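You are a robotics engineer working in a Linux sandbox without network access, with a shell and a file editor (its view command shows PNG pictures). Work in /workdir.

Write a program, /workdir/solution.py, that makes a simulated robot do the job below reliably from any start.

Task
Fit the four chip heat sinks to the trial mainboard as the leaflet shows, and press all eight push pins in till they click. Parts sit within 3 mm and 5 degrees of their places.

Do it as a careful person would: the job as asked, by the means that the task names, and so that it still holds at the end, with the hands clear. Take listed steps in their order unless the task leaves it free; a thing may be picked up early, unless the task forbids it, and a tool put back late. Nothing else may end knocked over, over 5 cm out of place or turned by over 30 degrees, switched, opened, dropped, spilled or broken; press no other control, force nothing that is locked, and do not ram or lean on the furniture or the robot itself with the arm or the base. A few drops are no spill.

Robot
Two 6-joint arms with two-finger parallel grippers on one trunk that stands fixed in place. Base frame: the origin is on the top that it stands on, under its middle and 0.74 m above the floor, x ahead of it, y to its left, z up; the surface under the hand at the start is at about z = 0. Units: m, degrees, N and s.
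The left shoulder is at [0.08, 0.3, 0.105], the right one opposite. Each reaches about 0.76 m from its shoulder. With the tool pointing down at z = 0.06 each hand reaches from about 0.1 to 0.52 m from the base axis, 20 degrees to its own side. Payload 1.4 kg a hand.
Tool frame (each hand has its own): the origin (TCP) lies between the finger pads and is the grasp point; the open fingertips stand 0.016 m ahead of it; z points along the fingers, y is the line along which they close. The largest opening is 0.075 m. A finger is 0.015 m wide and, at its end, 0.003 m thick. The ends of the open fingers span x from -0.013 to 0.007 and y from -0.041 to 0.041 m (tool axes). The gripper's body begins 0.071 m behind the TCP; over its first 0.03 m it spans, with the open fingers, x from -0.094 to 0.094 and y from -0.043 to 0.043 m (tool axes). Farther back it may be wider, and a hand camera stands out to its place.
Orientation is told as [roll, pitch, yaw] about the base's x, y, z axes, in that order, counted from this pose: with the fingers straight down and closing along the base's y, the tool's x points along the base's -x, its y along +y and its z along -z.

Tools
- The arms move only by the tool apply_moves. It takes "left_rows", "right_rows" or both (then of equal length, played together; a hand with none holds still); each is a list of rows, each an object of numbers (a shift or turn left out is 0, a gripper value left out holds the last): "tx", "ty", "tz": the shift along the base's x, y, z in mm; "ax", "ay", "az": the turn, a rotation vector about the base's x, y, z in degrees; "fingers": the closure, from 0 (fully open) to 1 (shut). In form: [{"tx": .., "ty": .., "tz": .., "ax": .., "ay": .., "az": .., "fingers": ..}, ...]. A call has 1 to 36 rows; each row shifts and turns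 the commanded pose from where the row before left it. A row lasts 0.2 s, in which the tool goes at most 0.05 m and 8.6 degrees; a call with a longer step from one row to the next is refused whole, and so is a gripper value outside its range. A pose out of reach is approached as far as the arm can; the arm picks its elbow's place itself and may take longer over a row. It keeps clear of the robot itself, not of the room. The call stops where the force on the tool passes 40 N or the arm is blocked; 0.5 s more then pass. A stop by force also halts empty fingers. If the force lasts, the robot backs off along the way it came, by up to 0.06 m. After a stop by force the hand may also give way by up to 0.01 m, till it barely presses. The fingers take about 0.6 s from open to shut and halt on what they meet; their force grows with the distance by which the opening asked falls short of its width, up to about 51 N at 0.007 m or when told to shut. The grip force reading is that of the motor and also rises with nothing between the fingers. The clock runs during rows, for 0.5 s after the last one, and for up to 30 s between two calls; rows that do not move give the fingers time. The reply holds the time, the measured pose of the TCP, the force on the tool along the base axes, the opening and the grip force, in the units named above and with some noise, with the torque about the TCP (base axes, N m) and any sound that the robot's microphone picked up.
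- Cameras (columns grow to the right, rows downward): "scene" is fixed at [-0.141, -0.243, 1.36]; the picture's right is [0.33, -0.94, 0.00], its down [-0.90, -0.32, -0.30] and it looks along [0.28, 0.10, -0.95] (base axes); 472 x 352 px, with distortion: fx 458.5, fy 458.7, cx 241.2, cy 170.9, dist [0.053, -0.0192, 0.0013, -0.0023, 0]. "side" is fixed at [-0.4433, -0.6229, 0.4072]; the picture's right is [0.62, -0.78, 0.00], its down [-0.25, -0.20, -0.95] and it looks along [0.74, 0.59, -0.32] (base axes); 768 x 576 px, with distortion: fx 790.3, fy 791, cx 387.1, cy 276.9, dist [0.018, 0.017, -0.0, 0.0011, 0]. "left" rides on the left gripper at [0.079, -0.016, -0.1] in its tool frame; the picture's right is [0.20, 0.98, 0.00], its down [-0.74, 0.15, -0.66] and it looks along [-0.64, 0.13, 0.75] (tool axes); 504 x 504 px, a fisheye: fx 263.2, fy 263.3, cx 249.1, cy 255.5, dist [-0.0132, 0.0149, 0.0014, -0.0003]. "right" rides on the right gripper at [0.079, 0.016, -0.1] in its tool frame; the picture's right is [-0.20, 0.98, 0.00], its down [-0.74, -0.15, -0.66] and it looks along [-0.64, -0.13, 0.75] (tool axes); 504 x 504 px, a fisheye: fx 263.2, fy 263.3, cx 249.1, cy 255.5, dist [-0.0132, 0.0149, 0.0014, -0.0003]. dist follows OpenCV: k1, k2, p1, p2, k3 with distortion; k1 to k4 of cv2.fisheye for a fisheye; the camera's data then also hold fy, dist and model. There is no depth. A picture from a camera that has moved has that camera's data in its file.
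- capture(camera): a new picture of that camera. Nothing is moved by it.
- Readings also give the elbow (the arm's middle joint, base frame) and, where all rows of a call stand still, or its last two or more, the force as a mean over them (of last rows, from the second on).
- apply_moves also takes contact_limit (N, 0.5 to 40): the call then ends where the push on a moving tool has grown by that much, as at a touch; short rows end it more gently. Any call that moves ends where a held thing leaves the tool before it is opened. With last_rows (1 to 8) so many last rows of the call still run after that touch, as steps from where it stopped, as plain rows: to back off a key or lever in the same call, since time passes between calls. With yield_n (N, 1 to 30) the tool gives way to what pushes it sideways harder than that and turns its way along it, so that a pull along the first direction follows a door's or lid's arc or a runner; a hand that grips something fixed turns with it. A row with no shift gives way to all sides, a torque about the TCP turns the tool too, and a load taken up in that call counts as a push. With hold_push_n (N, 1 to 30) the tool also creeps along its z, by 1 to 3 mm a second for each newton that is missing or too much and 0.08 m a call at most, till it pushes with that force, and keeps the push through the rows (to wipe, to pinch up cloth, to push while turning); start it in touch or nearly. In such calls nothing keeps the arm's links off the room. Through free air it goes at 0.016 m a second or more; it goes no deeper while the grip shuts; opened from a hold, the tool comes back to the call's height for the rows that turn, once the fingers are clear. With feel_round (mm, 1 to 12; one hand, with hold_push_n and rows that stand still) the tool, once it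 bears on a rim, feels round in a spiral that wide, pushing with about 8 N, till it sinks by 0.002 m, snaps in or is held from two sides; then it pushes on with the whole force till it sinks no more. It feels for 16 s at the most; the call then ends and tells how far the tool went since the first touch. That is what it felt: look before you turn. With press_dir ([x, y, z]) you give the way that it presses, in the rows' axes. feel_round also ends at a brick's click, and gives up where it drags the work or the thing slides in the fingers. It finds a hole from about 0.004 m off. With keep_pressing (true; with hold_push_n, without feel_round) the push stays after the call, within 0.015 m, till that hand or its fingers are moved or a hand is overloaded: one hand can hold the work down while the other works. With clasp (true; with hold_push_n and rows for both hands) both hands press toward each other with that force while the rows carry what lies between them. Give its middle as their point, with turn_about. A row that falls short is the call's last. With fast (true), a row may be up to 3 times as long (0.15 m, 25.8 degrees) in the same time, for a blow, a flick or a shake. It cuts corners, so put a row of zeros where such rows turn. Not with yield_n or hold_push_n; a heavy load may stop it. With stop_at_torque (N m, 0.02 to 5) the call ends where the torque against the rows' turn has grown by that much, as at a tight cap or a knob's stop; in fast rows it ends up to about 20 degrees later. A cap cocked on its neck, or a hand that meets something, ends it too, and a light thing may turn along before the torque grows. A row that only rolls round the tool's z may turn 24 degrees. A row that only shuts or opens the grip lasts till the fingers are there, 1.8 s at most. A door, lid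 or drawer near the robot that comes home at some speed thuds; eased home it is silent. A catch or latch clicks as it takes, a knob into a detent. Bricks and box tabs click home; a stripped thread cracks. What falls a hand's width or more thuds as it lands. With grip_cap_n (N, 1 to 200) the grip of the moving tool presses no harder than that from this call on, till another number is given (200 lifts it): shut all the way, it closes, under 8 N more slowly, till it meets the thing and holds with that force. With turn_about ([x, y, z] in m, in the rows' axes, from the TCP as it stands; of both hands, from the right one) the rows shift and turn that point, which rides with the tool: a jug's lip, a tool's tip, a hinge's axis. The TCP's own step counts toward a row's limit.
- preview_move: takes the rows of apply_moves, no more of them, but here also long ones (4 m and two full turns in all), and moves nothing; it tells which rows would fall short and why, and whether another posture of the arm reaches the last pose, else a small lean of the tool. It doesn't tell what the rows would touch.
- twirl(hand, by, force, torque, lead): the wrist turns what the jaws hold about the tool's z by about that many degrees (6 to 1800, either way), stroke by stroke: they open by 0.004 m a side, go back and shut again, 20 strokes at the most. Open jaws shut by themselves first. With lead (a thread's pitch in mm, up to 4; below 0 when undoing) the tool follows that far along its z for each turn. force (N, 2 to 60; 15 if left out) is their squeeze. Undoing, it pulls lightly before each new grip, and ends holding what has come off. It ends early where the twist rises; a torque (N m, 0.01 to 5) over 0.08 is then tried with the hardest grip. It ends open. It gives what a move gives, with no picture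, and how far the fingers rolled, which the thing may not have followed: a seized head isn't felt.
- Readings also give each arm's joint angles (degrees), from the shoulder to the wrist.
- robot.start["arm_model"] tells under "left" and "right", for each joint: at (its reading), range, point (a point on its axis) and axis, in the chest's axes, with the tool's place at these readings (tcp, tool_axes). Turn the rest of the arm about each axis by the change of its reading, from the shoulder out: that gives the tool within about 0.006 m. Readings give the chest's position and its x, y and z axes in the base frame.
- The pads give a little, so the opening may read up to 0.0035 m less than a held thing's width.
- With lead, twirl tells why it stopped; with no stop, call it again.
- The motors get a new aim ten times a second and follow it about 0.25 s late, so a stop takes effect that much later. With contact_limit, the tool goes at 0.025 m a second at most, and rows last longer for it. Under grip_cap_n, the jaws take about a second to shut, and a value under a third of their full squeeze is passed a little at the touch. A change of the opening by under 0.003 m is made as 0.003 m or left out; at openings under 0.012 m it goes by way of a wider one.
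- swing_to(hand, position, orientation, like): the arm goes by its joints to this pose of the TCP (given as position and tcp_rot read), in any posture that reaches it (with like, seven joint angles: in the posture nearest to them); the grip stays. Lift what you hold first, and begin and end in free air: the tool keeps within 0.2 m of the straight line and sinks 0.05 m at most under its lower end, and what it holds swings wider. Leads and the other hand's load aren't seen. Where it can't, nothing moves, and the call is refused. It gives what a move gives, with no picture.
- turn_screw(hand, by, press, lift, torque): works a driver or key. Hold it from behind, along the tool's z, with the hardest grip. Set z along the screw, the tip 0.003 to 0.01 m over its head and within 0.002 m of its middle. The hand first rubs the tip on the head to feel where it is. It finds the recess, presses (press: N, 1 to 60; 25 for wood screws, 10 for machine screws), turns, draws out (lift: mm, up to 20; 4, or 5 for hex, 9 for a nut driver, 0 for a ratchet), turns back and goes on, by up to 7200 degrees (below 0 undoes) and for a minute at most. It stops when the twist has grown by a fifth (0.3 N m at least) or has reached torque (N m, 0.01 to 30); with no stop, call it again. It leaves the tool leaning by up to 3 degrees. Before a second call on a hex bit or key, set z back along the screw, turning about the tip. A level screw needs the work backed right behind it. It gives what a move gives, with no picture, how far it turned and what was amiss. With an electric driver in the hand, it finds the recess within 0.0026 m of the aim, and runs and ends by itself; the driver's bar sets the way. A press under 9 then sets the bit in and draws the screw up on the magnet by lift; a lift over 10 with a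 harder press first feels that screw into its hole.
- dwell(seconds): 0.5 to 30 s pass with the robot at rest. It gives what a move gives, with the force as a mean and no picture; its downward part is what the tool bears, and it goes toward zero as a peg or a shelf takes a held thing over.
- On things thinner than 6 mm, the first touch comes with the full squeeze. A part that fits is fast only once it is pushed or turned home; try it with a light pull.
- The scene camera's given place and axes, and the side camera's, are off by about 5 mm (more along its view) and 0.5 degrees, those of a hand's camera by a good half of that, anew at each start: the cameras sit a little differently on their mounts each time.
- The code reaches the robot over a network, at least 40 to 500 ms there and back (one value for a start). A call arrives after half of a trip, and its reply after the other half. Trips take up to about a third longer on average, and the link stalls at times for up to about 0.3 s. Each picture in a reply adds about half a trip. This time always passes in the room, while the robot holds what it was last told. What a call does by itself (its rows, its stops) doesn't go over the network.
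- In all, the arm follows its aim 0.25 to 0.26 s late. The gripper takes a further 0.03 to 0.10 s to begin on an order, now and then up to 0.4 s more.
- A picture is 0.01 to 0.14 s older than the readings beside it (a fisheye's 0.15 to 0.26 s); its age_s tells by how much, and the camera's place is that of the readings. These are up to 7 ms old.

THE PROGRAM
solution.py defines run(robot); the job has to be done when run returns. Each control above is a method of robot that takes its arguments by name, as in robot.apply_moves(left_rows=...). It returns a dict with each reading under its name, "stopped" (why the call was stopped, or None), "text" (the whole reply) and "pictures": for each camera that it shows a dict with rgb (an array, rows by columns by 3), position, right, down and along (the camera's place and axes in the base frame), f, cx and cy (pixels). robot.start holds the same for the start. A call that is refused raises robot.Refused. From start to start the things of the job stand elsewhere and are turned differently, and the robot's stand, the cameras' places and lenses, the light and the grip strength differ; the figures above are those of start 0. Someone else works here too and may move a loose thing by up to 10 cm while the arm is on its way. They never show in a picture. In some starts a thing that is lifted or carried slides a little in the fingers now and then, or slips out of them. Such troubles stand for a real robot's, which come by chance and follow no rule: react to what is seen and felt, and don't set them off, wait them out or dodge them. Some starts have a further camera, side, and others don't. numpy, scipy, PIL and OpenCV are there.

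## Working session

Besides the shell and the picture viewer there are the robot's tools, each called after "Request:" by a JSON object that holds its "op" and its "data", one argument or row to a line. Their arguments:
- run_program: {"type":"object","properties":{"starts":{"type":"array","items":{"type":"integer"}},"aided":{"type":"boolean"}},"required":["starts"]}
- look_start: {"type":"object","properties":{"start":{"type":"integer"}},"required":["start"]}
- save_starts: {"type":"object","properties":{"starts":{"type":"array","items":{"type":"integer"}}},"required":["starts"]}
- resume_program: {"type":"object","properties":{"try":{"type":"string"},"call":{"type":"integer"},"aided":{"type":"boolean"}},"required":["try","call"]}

Start 0 reads:
clock: 0.0
left_position: [0.3963, 0.2959, 0.1185]
left_tcp_rot: [-0.3, 0.6, 0.2]
left_force: [-0.5, 0.4, -0.8]
left_ft_torque: [0.03, 0.04, 0.05]
left_finger_gap: 0.075
left_grasp_force: 0.0
left_joint angles: [0.4, 24.8, 0.0, 75.8, 79.9, 89.7, 0.6]
left_elbow: [0.1909, 0.2989, 0.3452]
right_position: [0.3982, -0.2958, 0.1239]
right_tcp_rot: [0.4, 0.8, -0.2]
right_force: [0.4, -0.5, 0.3]
right_ft_torque: [0.01, -0.03, -0.03]
right_finger_gap: 0.075
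right_grasp_force: 0.1
right_joint angles: [0.4, 25.6, 0.0, 73.5, 81.7, 89.6, 0.6]
right_elbow: [0.1941, -0.299, 0.3428]
chest position: [0.0002, 0.0001, 0.105]
chest axes: [[1.0, 0.0, 0.0], [0.0, 1.0, 0.0], [0.0, 0.0, 1.0]]
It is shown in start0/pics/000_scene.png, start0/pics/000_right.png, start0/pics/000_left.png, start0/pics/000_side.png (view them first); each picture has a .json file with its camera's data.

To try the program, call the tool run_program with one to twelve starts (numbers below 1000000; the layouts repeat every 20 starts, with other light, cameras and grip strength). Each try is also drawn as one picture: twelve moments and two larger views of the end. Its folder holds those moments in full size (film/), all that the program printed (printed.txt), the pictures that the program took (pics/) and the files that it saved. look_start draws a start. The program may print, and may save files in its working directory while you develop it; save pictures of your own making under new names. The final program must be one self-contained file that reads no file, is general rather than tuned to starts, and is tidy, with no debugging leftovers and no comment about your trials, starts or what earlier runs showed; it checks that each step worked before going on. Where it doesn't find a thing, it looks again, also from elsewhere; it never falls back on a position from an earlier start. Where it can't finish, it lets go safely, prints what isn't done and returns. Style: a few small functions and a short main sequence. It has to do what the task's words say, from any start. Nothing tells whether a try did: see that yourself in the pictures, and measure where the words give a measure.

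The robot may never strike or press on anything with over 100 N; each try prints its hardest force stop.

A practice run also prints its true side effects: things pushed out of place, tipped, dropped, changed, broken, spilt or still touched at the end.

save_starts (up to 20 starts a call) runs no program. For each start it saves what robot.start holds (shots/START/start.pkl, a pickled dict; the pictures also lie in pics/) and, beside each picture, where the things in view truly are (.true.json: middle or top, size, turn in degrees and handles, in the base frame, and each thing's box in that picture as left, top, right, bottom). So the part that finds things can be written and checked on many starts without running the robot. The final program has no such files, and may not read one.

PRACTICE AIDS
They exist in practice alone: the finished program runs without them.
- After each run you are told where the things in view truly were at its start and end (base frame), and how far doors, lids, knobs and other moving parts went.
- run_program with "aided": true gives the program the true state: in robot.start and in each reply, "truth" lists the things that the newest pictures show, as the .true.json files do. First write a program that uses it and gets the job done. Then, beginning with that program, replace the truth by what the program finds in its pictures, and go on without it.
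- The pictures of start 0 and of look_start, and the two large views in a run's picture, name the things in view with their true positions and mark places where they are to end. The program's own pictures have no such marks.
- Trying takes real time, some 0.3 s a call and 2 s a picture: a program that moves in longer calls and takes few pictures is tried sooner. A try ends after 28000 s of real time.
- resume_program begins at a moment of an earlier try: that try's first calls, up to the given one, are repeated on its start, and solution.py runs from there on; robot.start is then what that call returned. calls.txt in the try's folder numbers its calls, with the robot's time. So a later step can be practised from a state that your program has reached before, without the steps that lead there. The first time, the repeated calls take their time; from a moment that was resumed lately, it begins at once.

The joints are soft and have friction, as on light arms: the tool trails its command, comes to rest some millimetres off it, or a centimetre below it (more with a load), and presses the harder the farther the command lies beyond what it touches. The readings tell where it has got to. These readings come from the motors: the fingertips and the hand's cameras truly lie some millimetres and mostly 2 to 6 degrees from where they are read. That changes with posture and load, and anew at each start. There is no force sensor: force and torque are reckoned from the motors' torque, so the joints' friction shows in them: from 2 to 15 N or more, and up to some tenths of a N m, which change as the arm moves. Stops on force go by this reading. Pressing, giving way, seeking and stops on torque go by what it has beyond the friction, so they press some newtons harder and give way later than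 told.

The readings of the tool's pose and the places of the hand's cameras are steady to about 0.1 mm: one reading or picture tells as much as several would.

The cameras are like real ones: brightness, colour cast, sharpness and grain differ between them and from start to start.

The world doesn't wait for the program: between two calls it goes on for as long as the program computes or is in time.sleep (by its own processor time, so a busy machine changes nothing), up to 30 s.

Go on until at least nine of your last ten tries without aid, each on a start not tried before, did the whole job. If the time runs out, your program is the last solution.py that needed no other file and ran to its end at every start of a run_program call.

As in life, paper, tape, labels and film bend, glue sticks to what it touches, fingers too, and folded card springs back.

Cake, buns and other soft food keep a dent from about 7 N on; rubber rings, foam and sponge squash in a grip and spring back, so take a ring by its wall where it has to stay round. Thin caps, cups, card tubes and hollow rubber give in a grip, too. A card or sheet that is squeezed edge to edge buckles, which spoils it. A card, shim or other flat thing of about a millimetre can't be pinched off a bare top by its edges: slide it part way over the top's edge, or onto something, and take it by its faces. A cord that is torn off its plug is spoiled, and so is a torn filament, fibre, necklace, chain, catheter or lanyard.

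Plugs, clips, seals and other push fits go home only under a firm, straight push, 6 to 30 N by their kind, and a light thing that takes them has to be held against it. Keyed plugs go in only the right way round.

```bash
cd /workdir; ls -laR . | head -50; cat start0/pics/*.json; nproc; free -g; python3 -c "import cv2, numpy, scipy; print(cv2.__version__, numpy.__version__, scipy.__version__)"; python3 --version
```

```text
.:
total 16
drwxr-xr-x  4 agent agent 4096 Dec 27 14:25 .
drwxr-xr-x 22 root  root  4096 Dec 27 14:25 ..
drwxr-xr-x  2 agent agent 4096 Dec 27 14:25 pics
drwxr-xr-x  3 agent agent 4096 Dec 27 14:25 start0

./pics:
total 8
drwxr-xr-x 2 agent agent 4096 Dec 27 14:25 .
drwxr-xr-x 4 agent agent 4096 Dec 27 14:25 ..

./start0:
total 12
drwxr-xr-x 3 agent agent 4096 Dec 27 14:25 .
drwxr-xr-x 4 agent agent 4096 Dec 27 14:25 ..
drwxr-xr-x 2 agent agent 4096 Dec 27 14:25 pics

./start0/pics:
total 1660
drwxr-xr-x 2 agent agent   4096 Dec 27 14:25 .
drwxr-xr-x 3 agent agent   4096 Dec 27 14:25 ..
-rw-r--r-- 1 agent agent    276 Jan  1  1970 000_left.json
-rw-r--r-- 1 agent agent 381352 Jan  1  1970 000_left.png
-rw-r--r-- 1 agent agent    275 Jan  1  1970 000_right.json
-rw-r--r-- 1 agent agent 293533 Jan  1  1970 000_right.png
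-rw-r--r-- 1 agent agent    274 Jan  1  1970 000_scene.json
-rw-r--r-- 1 agent agent 289468 Jan  1  1970 000_scene.png
-rw-r--r-- 1 agent agent    273 Jan  1  1970 000_side.json
-rw-r--r-- 1 agent agent 701684 Jan  1  1970 000_side.png
{"position": [0.3195, 0.2795, 0.2199], "right": [-0.2057, 0.9787, -0.0032], "down": [0.7448, 0.1586, 0.6482], "along": [0.6349, 0.1309, -0.7615], "f": 263.2, "cx": 249.1, "cy": 255.5, "fy": 263.3, "dist": [-0.0132, 0.0149, 0.0014, -0.0003], "model": "fisheye", "age_s": 0.193}{"position": [0.3203, -0.28, 0.2252], "right": [0.2071, 0.9783, 0.0041], "down": [0.7467, -0.1607, 0.6454], "along": [0.6321, -0.1306, -0.7638], "f": 263.2, "cx": 249.1, "cy": 255.5, "fy": 263.3, "dist": [-0.0132, 0.0149, 0.0014, -0.0003], "model": "fisheye", "age_s": 0.183}{"position": [-0.141, -0.243, 1.36], "right": [0.3322, -0.9432, 0.0], "down": [-0.8993, -0.3167, -0.3017], "along": [0.2845, 0.1002, -0.9534], "f": 458.5, "cx": 241.2, "cy": 170.9, "fy": 458.7, "dist": [0.053, -0.0192, 0.0013, -0.0023, 0], "model": "radial", "age_s": 0.056}{"position": [-0.4433, -0.6229, 0.4072], "right": [0.6242, -0.7813, 0.0], "down": [-0.2464, -0.1969, -0.9489], "along": [0.7414, 0.5923, -0.3154], "f": 790.3, "cx": 387.1, "cy": 276.9, "fy": 791.0, "dist": [0.018, 0.017, -0.0, 0.0011, 0], "model": "radial", "age_s": 0.051}2
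               total        used        free      shared  buff/cache   available
Mem:               3           0           3           0           0           3
Swap:              0           0           0
4.12.0 2.3.5 1.16.1
Python 3.13.15
```

View /workdir/start0/pics/000_scene.png

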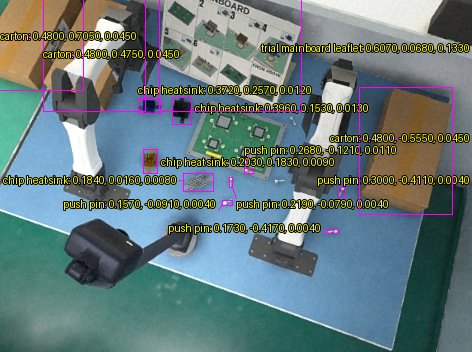

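View /workdir/start0/pics/000_right.png

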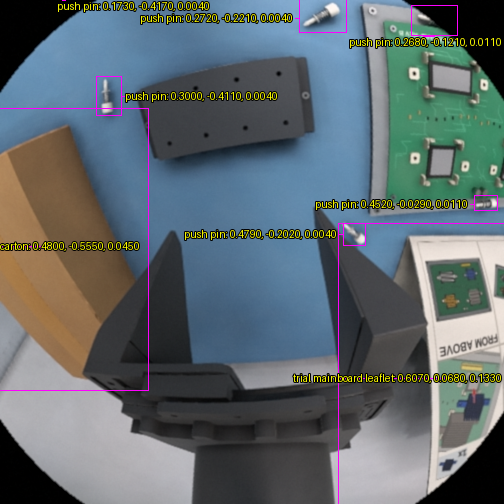

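View /workdir/start0/pics/000_left.png

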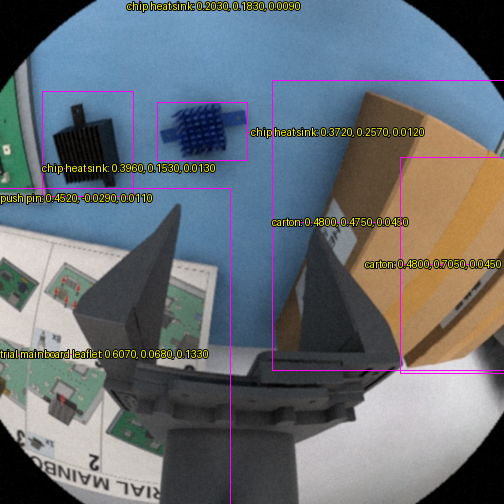

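View /workdir/start0/pics/000_side.png

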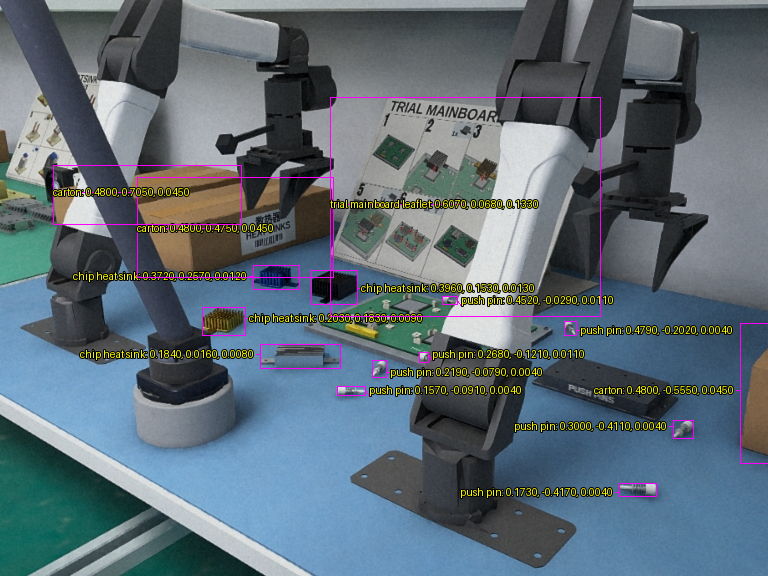

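Request:
{"op": "save_starts", "data": {
  "starts": [0,1,2,3,4,5,6,7,8,9,10,11,12,13,14,15,16,17,18,19]
}}

```text
shots/0: start.pkl, pics/000_scene.true.json, pics/000_right.true.json, pics/000_left.true.json, pics/000_side.true.json
shots/1: start.pkl, pics/000_scene.true.json, pics/000_right.true.json, pics/000_left.true.json, pics/000_side.true.json
shots/2: start.pkl, pics/000_scene.true.json, pics/000_right.true.json, pics/000_left.true.json, pics/000_side.true.json
shots/3: start.pkl, pics/000_scene.true.json, pics/000_right.true.json, pics/000_left.true.json, pics/000_side.true.json
shots/4: start.pkl, pics/000_scene.true.json, pics/000_right.true.json, pics/000_left.true.json, pics/000_side.true.json
shots/5: start.pkl, pics/000_scene.true.json, pics/000_right.true.json, pics/000_left.true.json, pics/000_side.true.json
shots/6: start.pkl, pics/000_scene.true.json, pics/000_right.true.json, pics/000_left.true.json, pics/000_side.true.json
shots/7: start.pkl, pics/000_scene.true.json, pics/000_right.true.json, pics/000_left.true.json, pics/000_side.true.json
shots/8: start.pkl, pics/000_scene.true.json, pics/000_right.true.json, pics/000_left.true.json, pics/000_side.true.json
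shots/9: start.pkl, pics/000_scene.true.json, pics/000_right.true.json, pics/000_left.true.json, pics/000_side.true.json
shots/10: start.pkl, pics/000_scene.true.json, pics/000_right.true.json, pics/000_left.true.json, pics/000_side.true.json
shots/11: start.pkl, pics/000_scene.true.json, pics/000_right.true.json, pics/000_left.true.json, pics/000_side.true.json
shots/12: start.pkl, pics/000_scene.true.json, pics/000_right.true.json, pics/000_left.true.json, pics/000_side.true.json
shots/13: start.pkl, pics/000_scene.true.json, pics/000_right.true.json, pics/000_left.true.json, pics/000_side.true.json
shots/14: start.pkl, pics/000_scene.true.json, pics/000_right.true.json, pics/000_left.true.json, pics/000_side.true.json
shots/15: start.pkl, pics/000_scene.true.json, pics/000_right.true.json, pics/000_left.true.json, pics/000_side.true.json
shots/16: start.pkl, pics/000_scene.true.json, pics/000_right.true.json, pics/000_left.true.json, pics/000_side.true.json
shots/17: start.pkl, pics/000_scene.true.json, pics/000_right.true.json, pics/000_left.true.json, pics/000_side.true.json
shots/18: start.pkl, pics/000_scene.true.json, pics/000_right.true.json, pics/000_left.true.json, pics/000_side.true.json
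shots/19: start.pkl, pics/000_scene.true.json, pics/000_right.true.json, pics/000_left.true.json, pics/000_side.true.json
```

```bash
cd /workdir; ls -la shots/0 shots/0/pics; cat shots/0/pics/000_scene.true.json; echo; cat shots/0/pics/000_right.true.json; python3 -c "
import pickle
s=pickle.load(open('shots/0/start.pkl','rb'))
for k,v in s.items():
    if k=='pictures':
        for c,p in v.items(): print(c,{a:(b if a!='rgb' else b.shape) for a,b in p.items()})
    else: print(k,':',v)
"
```

```text
shots/0:
total 3292
drwxr-xr-x  3 agent agent    4096 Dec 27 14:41 .
drwxr-xr-x 22 agent agent    4096 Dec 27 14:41 ..
drwxr-xr-x  2 agent agent    4096 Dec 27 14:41 pics
-rw-r--r--  1 agent agent 3355056 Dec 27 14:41 start.pkl

shots/0/pics:
total 1696
drwxr-xr-x 2 agent agent   4096 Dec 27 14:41 .
drwxr-xr-x 3 agent agent   4096 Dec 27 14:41 ..
-rw-r--r-- 1 agent agent    276 Jan  1  1970 000_left.json
-rw-r--r-- 1 agent agent 390218 Jan  1  1970 000_left.png
-rw-r--r-- 1 agent agent   2480 Jan  1  1970 000_left.true.json
-rw-r--r-- 1 agent agent    275 Jan  1  1970 000_right.json
-rw-r--r-- 1 agent agent 295592 Jan  1  1970 000_right.png
-rw-r--r-- 1 agent agent   2503 Jan  1  1970 000_right.true.json
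-rw-r--r-- 1 agent agent    274 Jan  1  1970 000_scene.json
-rw-r--r-- 1 agent agent 285027 Jan  1  1970 000_scene.png
-rw-r--r-- 1 agent agent   2650 Jan  1  1970 000_scene.true.json
-rw-r--r-- 1 agent agent    273 Jan  1  1970 000_side.json
-rw-r--r-- 1 agent agent 716282 Jan  1  1970 000_side.png
-rw-r--r-- 1 agent agent   2714 Jan  1  1970 000_side.true.json
{"time_s": 0.0, "things": [{"name": "chip heat sink", "centre": [0.396, 0.153, 0.013], "size": [0.088, 0.05, 0.026], "yaw": 8.0, "tilt": 0, "foot_top_z": [0.0, 0.026], "box": [172, 97, 191, 124]}, {"name": "chip heat sink", "centre": [0.203, 0.183, 0.009], "size": [0.078, 0.04, 0.018], "yaw": -162.0, "tilt": 0, "foot_top_z": [0.0, 0.018], "box": [143, 149, 157, 173]}, {"name": "chip heat sink", "centre": [0.372, 0.257, 0.012], "size": [0.074, 0.036, 0.024], "yaw": -73.0, "tilt": 0, "foot_top_z": [0.0, 0.024], "box": [138, 99, 161, 113]}, {"name": "chip heat sink", "centre": [0.184, 0.016, 0.008], "size": [0.096, 0.034, 0.016], "yaw": 129.0, "tilt": 0, "foot_top_z": [0.0, 0.016], "box": [183, 173, 213, 191]}, {"name": "push pin", "centre": [0.3, -0.411, 0.004], "size": [0.01, 0.01, 0.032], "yaw": 80.0, "tilt": 85, "foot_top_z": [-0.003, 0.012], "box": [338, 187, 345, 196]}, {"name": "push pin", "centre": [0.268, -0.121, 0.011], "size": [0.01, 0.01, 0.032], "yaw": -170.0, "tilt": 85, "foot_top_z": [0.004, 0.019], "box": [244, 168, 253, 173]}, {"name": "push pin", "centre": [0.173, -0.417, 0.004], "size": [0.01, 0.01, 0.032], "yaw": 114.0, "tilt": 85, "foot_top_z": [-0.002, 0.011], "box": [327, 229, 338, 233]}, {"name": "push pin", "centre": [0.219, -0.079, 0.004], "size": [0.01, 0.01, 0.032], "yaw": -164.0, "tilt": 85, "foot_top_z": [-0.002, 0.011], "box": [229, 177, 232, 187]}, {"name": "push pin", "centre": [0.452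, -0.029, 0.011], "size": [0.01, 0.01, 0.032], "yaw": -84.0, "tilt": 85, "foot_top_z": [0.005, 0.018]}, {"name": "push pin", "centre": [0.479, -0.202, 0.004], "size": [0.01, 0.01, 0.032], "yaw": -40.0, "tilt": 85, "foot_top_z": [-0.004, 0.013]}, {"name": "push pin", "centre": [0.272, -0.221, 0.004], "size": [0.01, 0.01, 0.032], "yaw": -63.0, "tilt": 85, "foot_top_z": [-0.002, 0.011]}, {"name": "push pin", "centre": [0.157, -0.091, 0.004], "size": [0.01, 0.01, 0.032], "yaw": -47.0, "tilt": 85, "foot_top_z": [-0.002, 0.011], "box": [222, 200, 232, 205]}, {"name": "carton", "centre": [0.48, 0.475, 0.045], "size": [0.34, 0.18, 0.09], "yaw": 0.0, "tilt": 0, "foot_top_z": [0.0, 0.09], "box": [43, -5, 145, 111]}, {"name": "carton", "centre": [0.48, -0.555, 0.045], "size": [0.34, 0.18, 0.09], "yaw": 0.0, "tilt": 0, "foot_top_z": [0.0, 0.09], "box": [359, 87, 452, 214]}, {"name": "trial mainboard leaflet", "centre": [0.607, 0.068, 0.133], "size": [0.42, 0.193, 0.265], "yaw": -95.0, "tilt": 0, "foot_top_z": [0.0, 0.265], "box": [159, -12, 301, 111]}, {"name": "carton", "centre": [0.48, 0.705, 0.045], "size": [0.34, 0.18, 0.09], "yaw": 0.0, "tilt": 0, "foot_top_z": [0.0, 0.09], "box": [-8, -14, 83, 90]}]}
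{"time_s": 0.0, "things": [{"name": "chip heat sink", "centre": [0.396, 0.153, 0.013], "size": [0.088, 0.05, 0.026], "yaw": 8.0, "tilt": 0, "foot_top_z": [0.0, 0.026]}, {"name": "chip heat sink", "centre": [0.203, 0.183, 0.009], "size": [0.078, 0.04, 0.018], "yaw": -162.0, "tilt": 0, "foot_top_z": [0.0, 0.018]}, {"name": "chip heat sink", "centre": [0.372, 0.257, 0.012], "size": [0.074, 0.036, 0.024], "yaw": -73.0, "tilt": 0, "foot_top_z": [0.0, 0.024]}, {"name": "chip heat sink", "centre": [0.184, 0.016, 0.008], "size": [0.096, 0.034, 0.016], "yaw": 129.0, "tilt": 0, "foot_top_z": [0.0, 0.016]}, {"name": "push pin", "centre": [0.3, -0.411, 0.004], "size": [0.01, 0.01, 0.032], "yaw": 80.0, "tilt": 85, "foot_top_z": [-0.003, 0.012], "box": [96, 76, 121, 115]}, {"name": "push pin", "centre": [0.268, -0.121, 0.011], "size": [0.01, 0.01, 0.032], "yaw": -170.0, "tilt": 85, "foot_top_z": [0.004, 0.019], "box": [411, 5, 457, 35]}, {"name": "push pin", "centre": [0.173, -0.417, 0.004], "size": [0.01, 0.01, 0.032], "yaw": 114.0, "tilt": 85, "foot_top_z": [-0.002, 0.011], "box": [57, -12, 73, -1]}, {"name": "push pin", "centre": [0.219, -0.079, 0.004], "size": [0.01, 0.01, 0.032], "yaw": -164.0, "tilt": 85, "foot_top_z": [-0.002, 0.011]}, {"name": "push pin", "centre": [0.452, -0.029, 0.011], "size": [0.01, 0.01, 0.032], "yaw": -84.0, "tilt": 85, "foot_top_z": [0.005, 0.018], "box": [474, 195, 497, 210]}, {"name": "push pin", "centre": [0.479, -0.202, 0.004], "size": [0.01, 0.01, 0.032], "yaw": -40.0, "tilt": 85, "foot_top_z": [-0.004, 0.013], "box": [343, 223, 365, 245]}, {"name": "push pin", "centre": [0.272, -0.221, 0.004], "size": [0.01, 0.01, 0.032], "yaw": -63.0, "tilt": 85, "foot_top_z": [-0.002, 0.011], "box": [299, -1, 346, 32]}, {"name": "push pin", "centre": [0.157, -0.091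, 0.004], "size": [0.01, 0.01, 0.032], "yaw": -47.0, "tilt": 85, "foot_top_z": [-0.002, 0.011]}, {"name": "carton", "centre": [0.48, 0.475, 0.045], "size": [0.34, 0.18, 0.09], "yaw": 0.0, "tilt": 0, "foot_top_z": [0.0, 0.09]}, {"name": "carton", "centre": [0.48, -0.555, 0.045], "size": [0.34, 0.18, 0.09], "yaw": 0.0, "tilt": 0, "foot_top_z": [0.0, 0.09], "box": [-45, 108, 148, 390]}, {"name": "trial mainboard leaflet", "centre": [0.607, 0.068, 0.133], "size": [0.42, 0.193, 0.265], "yaw": -95.0, "tilt": 0, "foot_top_z": [0.0, 0.265], "box": [338, 223, 550, 536]}, {"name": "carton", "centre": [0.48, 0.705, 0.045], "size": [0.34, 0.18, 0.09], "yaw": 0.0, "tilt": 0, "foot_top_z": [0.0, 0.09]}]}stopped : None
text : clock: 0.0
left_position: [0.3963, 0.2959, 0.1185]
left_tcp_rot: [-0.3, 0.6, 0.2]
left_force: [-0.5, 0.4, -0.8]
left_ft_torque: [0.03, 0.04, 0.05]
left_finger_gap: 0.075
left_grasp_force: 0.0
left_joint angles: [0.4, 24.8, 0.0, 75.8, 79.9, 89.7, 0.6]
left_elbow: [0.1909, 0.2989, 0.3452]
right_position: [0.3982, -0.2958, 0.1239]
right_tcp_rot: [0.4, 0.8, -0.2]
right_force: [0.4, -0.5, 0.3]
right_ft_torque: [0.01, -0.03, -0.03]
right_finger_gap: 0.075
right_grasp_force: 0.1
right_joint angles: [0.4, 25.6, 0.0, 73.5, 81.7, 89.6, 0.6]
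right_elbow: [0.1941, -0.299, 0.3428]
chest position: [0.0002, 0.0001, 0.105]
chest axes: [[1.0, 0.0, 0.0], [0.0, 1.0, 0.0], [0.0, 0.0, 1.0]]
clock : 0.0
left_position : [0.3963, 0.2959, 0.1185]
left_tcp_rot : [-0.3, 0.6, 0.2]
left_force : [-0.5, 0.4, -0.8]
left_ft_torque : [0.03, 0.04, 0.05]
left_finger_gap : 0.075
left_grasp_force : 0.0
left_joint angles : [0.4, 24.8, 0.0, 75.8, 79.9, 89.7, 0.6]
left_elbow : [0.1909, 0.2989, 0.3452]
right_position : [0.3982, -0.2958, 0.1239]
right_tcp_rot : [0.4, 0.8, -0.2]
right_force : [0.4, -0.5, 0.3]
right_ft_torque : [0.01, -0.03, -0.03]
right_finger_gap : 0.075
right_grasp_force : 0.1
right_joint angles : [0.4, 25.6, 0.0, 73.5, 81.7, 89.6, 0.6]
right_elbow : [0.1941, -0.299, 0.3428]
chest position : [0.0002, 0.0001, 0.105]
chest axes : [[1.0, 0.0, 0.0], [0.0, 1.0, 0.0], [0.0, 0.0, 1.0]]
scene {'position': array([-0.141, -0.243,  1.36 ]), 'right': array([ 0.3322, -0.9432,  0.    ]), 'down': array([-0.8993, -0.3167, -0.3017]), 'along': array([ 0.2845,  0.1002, -0.9534]), 'f': 458.5, 'cx': 241.2, 'cy': 170.9, 'fy': 458.7, 'dist': array([ 0.053 , -0.0192,  0.0013, -0.0023,  0.    ]), 'model': 'radial', 'age_s': 0.056, 'rgb': (352, 472, 3)}
right {'position': array([ 0.3203, -0.28  ,  0.2252]), 'right': array([0.2071, 0.9783, 0.0041]), 'down': array([ 0.7467, -0.1607,  0.6454]), 'along': array([ 0.6321, -0.1306, -0.7638]), 'f': 263.2, 'cx': 249.1, 'cy': 255.5, 'fy': 263.3, 'dist': array([-0.0132,  0.0149,  0.0014, -0.0003]), 'model': 'fisheye', 'age_s': 0.183, 'rgb': (504, 504, 3)}
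left {'position': array([0.3195, 0.2795, 0.2199]), 'right': array([-0.2057,  0.9787, -0.0032]), 'down': array([0.7448, 0.1586, 0.6482]), 'along': array([ 0.6349,  0.1309, -0.7615]), 'f': 263.2, 'cx': 249.1, 'cy': 255.5, 'fy': 263.3, 'dist': array([-0.0132,  0.0149,  0.0014, -0.0003]), 'model': 'fisheye', 'age_s': 0.193, 'rgb': (504, 504, 3)}
side {'position': array([-0.4433, -0.6229,  0.4072]), 'right': array([ 0.6242, -0.7813,  0.    ]), 'down': array([-0.2464, -0.1969, -0.9489]), 'along': array([ 0.7414,  0.5923, -0.3154]), 'f': 790.3, 'cx': 387.1, 'cy': 276.9, 'fy': 791.0, 'dist': array([ 0.018 ,  0.017 , -0.    ,  0.0011,  0.    ]), 'model': 'radial', 'age_s': 0.051, 'rgb': (576, 768, 3)}
arm_model : {'left': {'at': [0.43, 24.81, 0.0, 75.84, 79.92, 89.66, 0.63], 'range': [[-148.0, 173.0], [-88.0, 118.0], [0.0, 0.0], [2.0, 175.0], [-88.0, 88.0], [2.0, 178.0], [-118.0, 118.0]], 'point': [[0.06, 0.3, -0.0409], [0.08, 0.2998, 0.0], [0.08, 0.2998, 0.0], [0.1908, 0.299, 0.2397], [0.4426, 0.2971, 0.2534], [0.4814, 0.2968, 0.179], [0.4416, 0.2969, 0.1441]], 'axis': [[0.0, 0.0, -1.0], [0.0075, 1.0, 0.0], [0.0, 0.0, 0.0], [0.0075, 1.0, 0.0], [0.0075, 1.0, 0.0], [0.9999, -0.0075, -0.0099], [0.01, 0.0059, 0.9999]], 'slides': [False, False, False, False, False, False, False], 'tcp': [0.3963, 0.296, 0.0135], 'tool_axes': [[-0.9999, -0.0035, 0.01], [-0.0035, 1.0, -0.0059], [-0.01, -0.0059, -0.9999]]}, 'right': {'at': [0.44, 25.56, 0.0, 73.51, 81.67, 89.61, 0.65], 'range': [[-148.0, 173.0], [-88.0, 118.0], [0.0, 0.0], [2.0, 175.0], [-88.0, 88.0], [2.0, 178.0], [-118.0, 118.0]], 'point': [[0.06, -0.3, -0.0409], [0.08, -0.2998, 0.0], [0.08, -0.2998, 0.0], [0.1939, -0.2989, 0.2382], [0.4453, -0.297, 0.2588], [0.4838, -0.2967, 0.1843], [0.4439, -0.2968, 0.1495]], 'axis': [[0.0, 0.0, 1.0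], [-0.0077, 1.0, 0.0], [0.0, 0.0, 0.0], [-0.0077, 1.0, 0.0], [-0.0077, 1.0, 0.0], [-0.9999, -0.0077, 0.0131], [-0.0131, 0.0067, -0.9999]], 'slides': [False, False, False, False, False, False, False], 'tcp': [0.3981, -0.2958, 0.0191], 'tool_axes': [[-0.9999, 0.0036, 0.0132], [0.0037, 1.0, 0.0067], [-0.0131, 0.0067, -0.9999]]}}
```

```bash
cd /workdir; mkdir -p tmp; cat > mont.py <<'E'
import cv2, numpy as np, sys, glob
def mont(files, cols, out, scale=1.0, crop=None):
    ims=[]
    for f in files:
        im=cv2.imread(f) if isinstance(f,str) else f
        if im is None: continue
        if crop: im=im[crop[1]:crop[3],crop[0]:crop[2]]
        if scale!=1: im=cv2.resize(im,None,fx=scale,fy=scale,interpolation=cv2.INTER_CUBIC)
        if isinstance(f,str):
            im=im.copy(); cv2.putText(im,'/'.join(f.split('/')[-3:])[-30:],(3,12),0,0.4,(0,0,255),1)
        ims.append(im)
    h=max(i.shape[0] for i in ims); w=max(i.shape[1] for i in ims)
    rows=(len(ims)+cols-1)//cols
    M=np.zeros((rows*h,cols*w,3),np.uint8)
    for k,i in enumerate(ims):
        M[k//cols*h:k//cols*h+i.shape[0],k%cols*w:k%cols*w+i.shape[1]]=i
    cv2.imwrite(out,M)
E
python3 -c "
from mont import *
mont([f'shots/{i}/pics/000_scene.png' for i in range(12)],4,'tmp/a.png')
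mont([f'shots/{i}/pics/000_scene.png' for i in range(12,20)],4,'tmp/b.png')
mont([f'shots/{i}/pics/000_side.png' for i in range(4)],2,'tmp/c.png')
"
```

```text
(no output)
```

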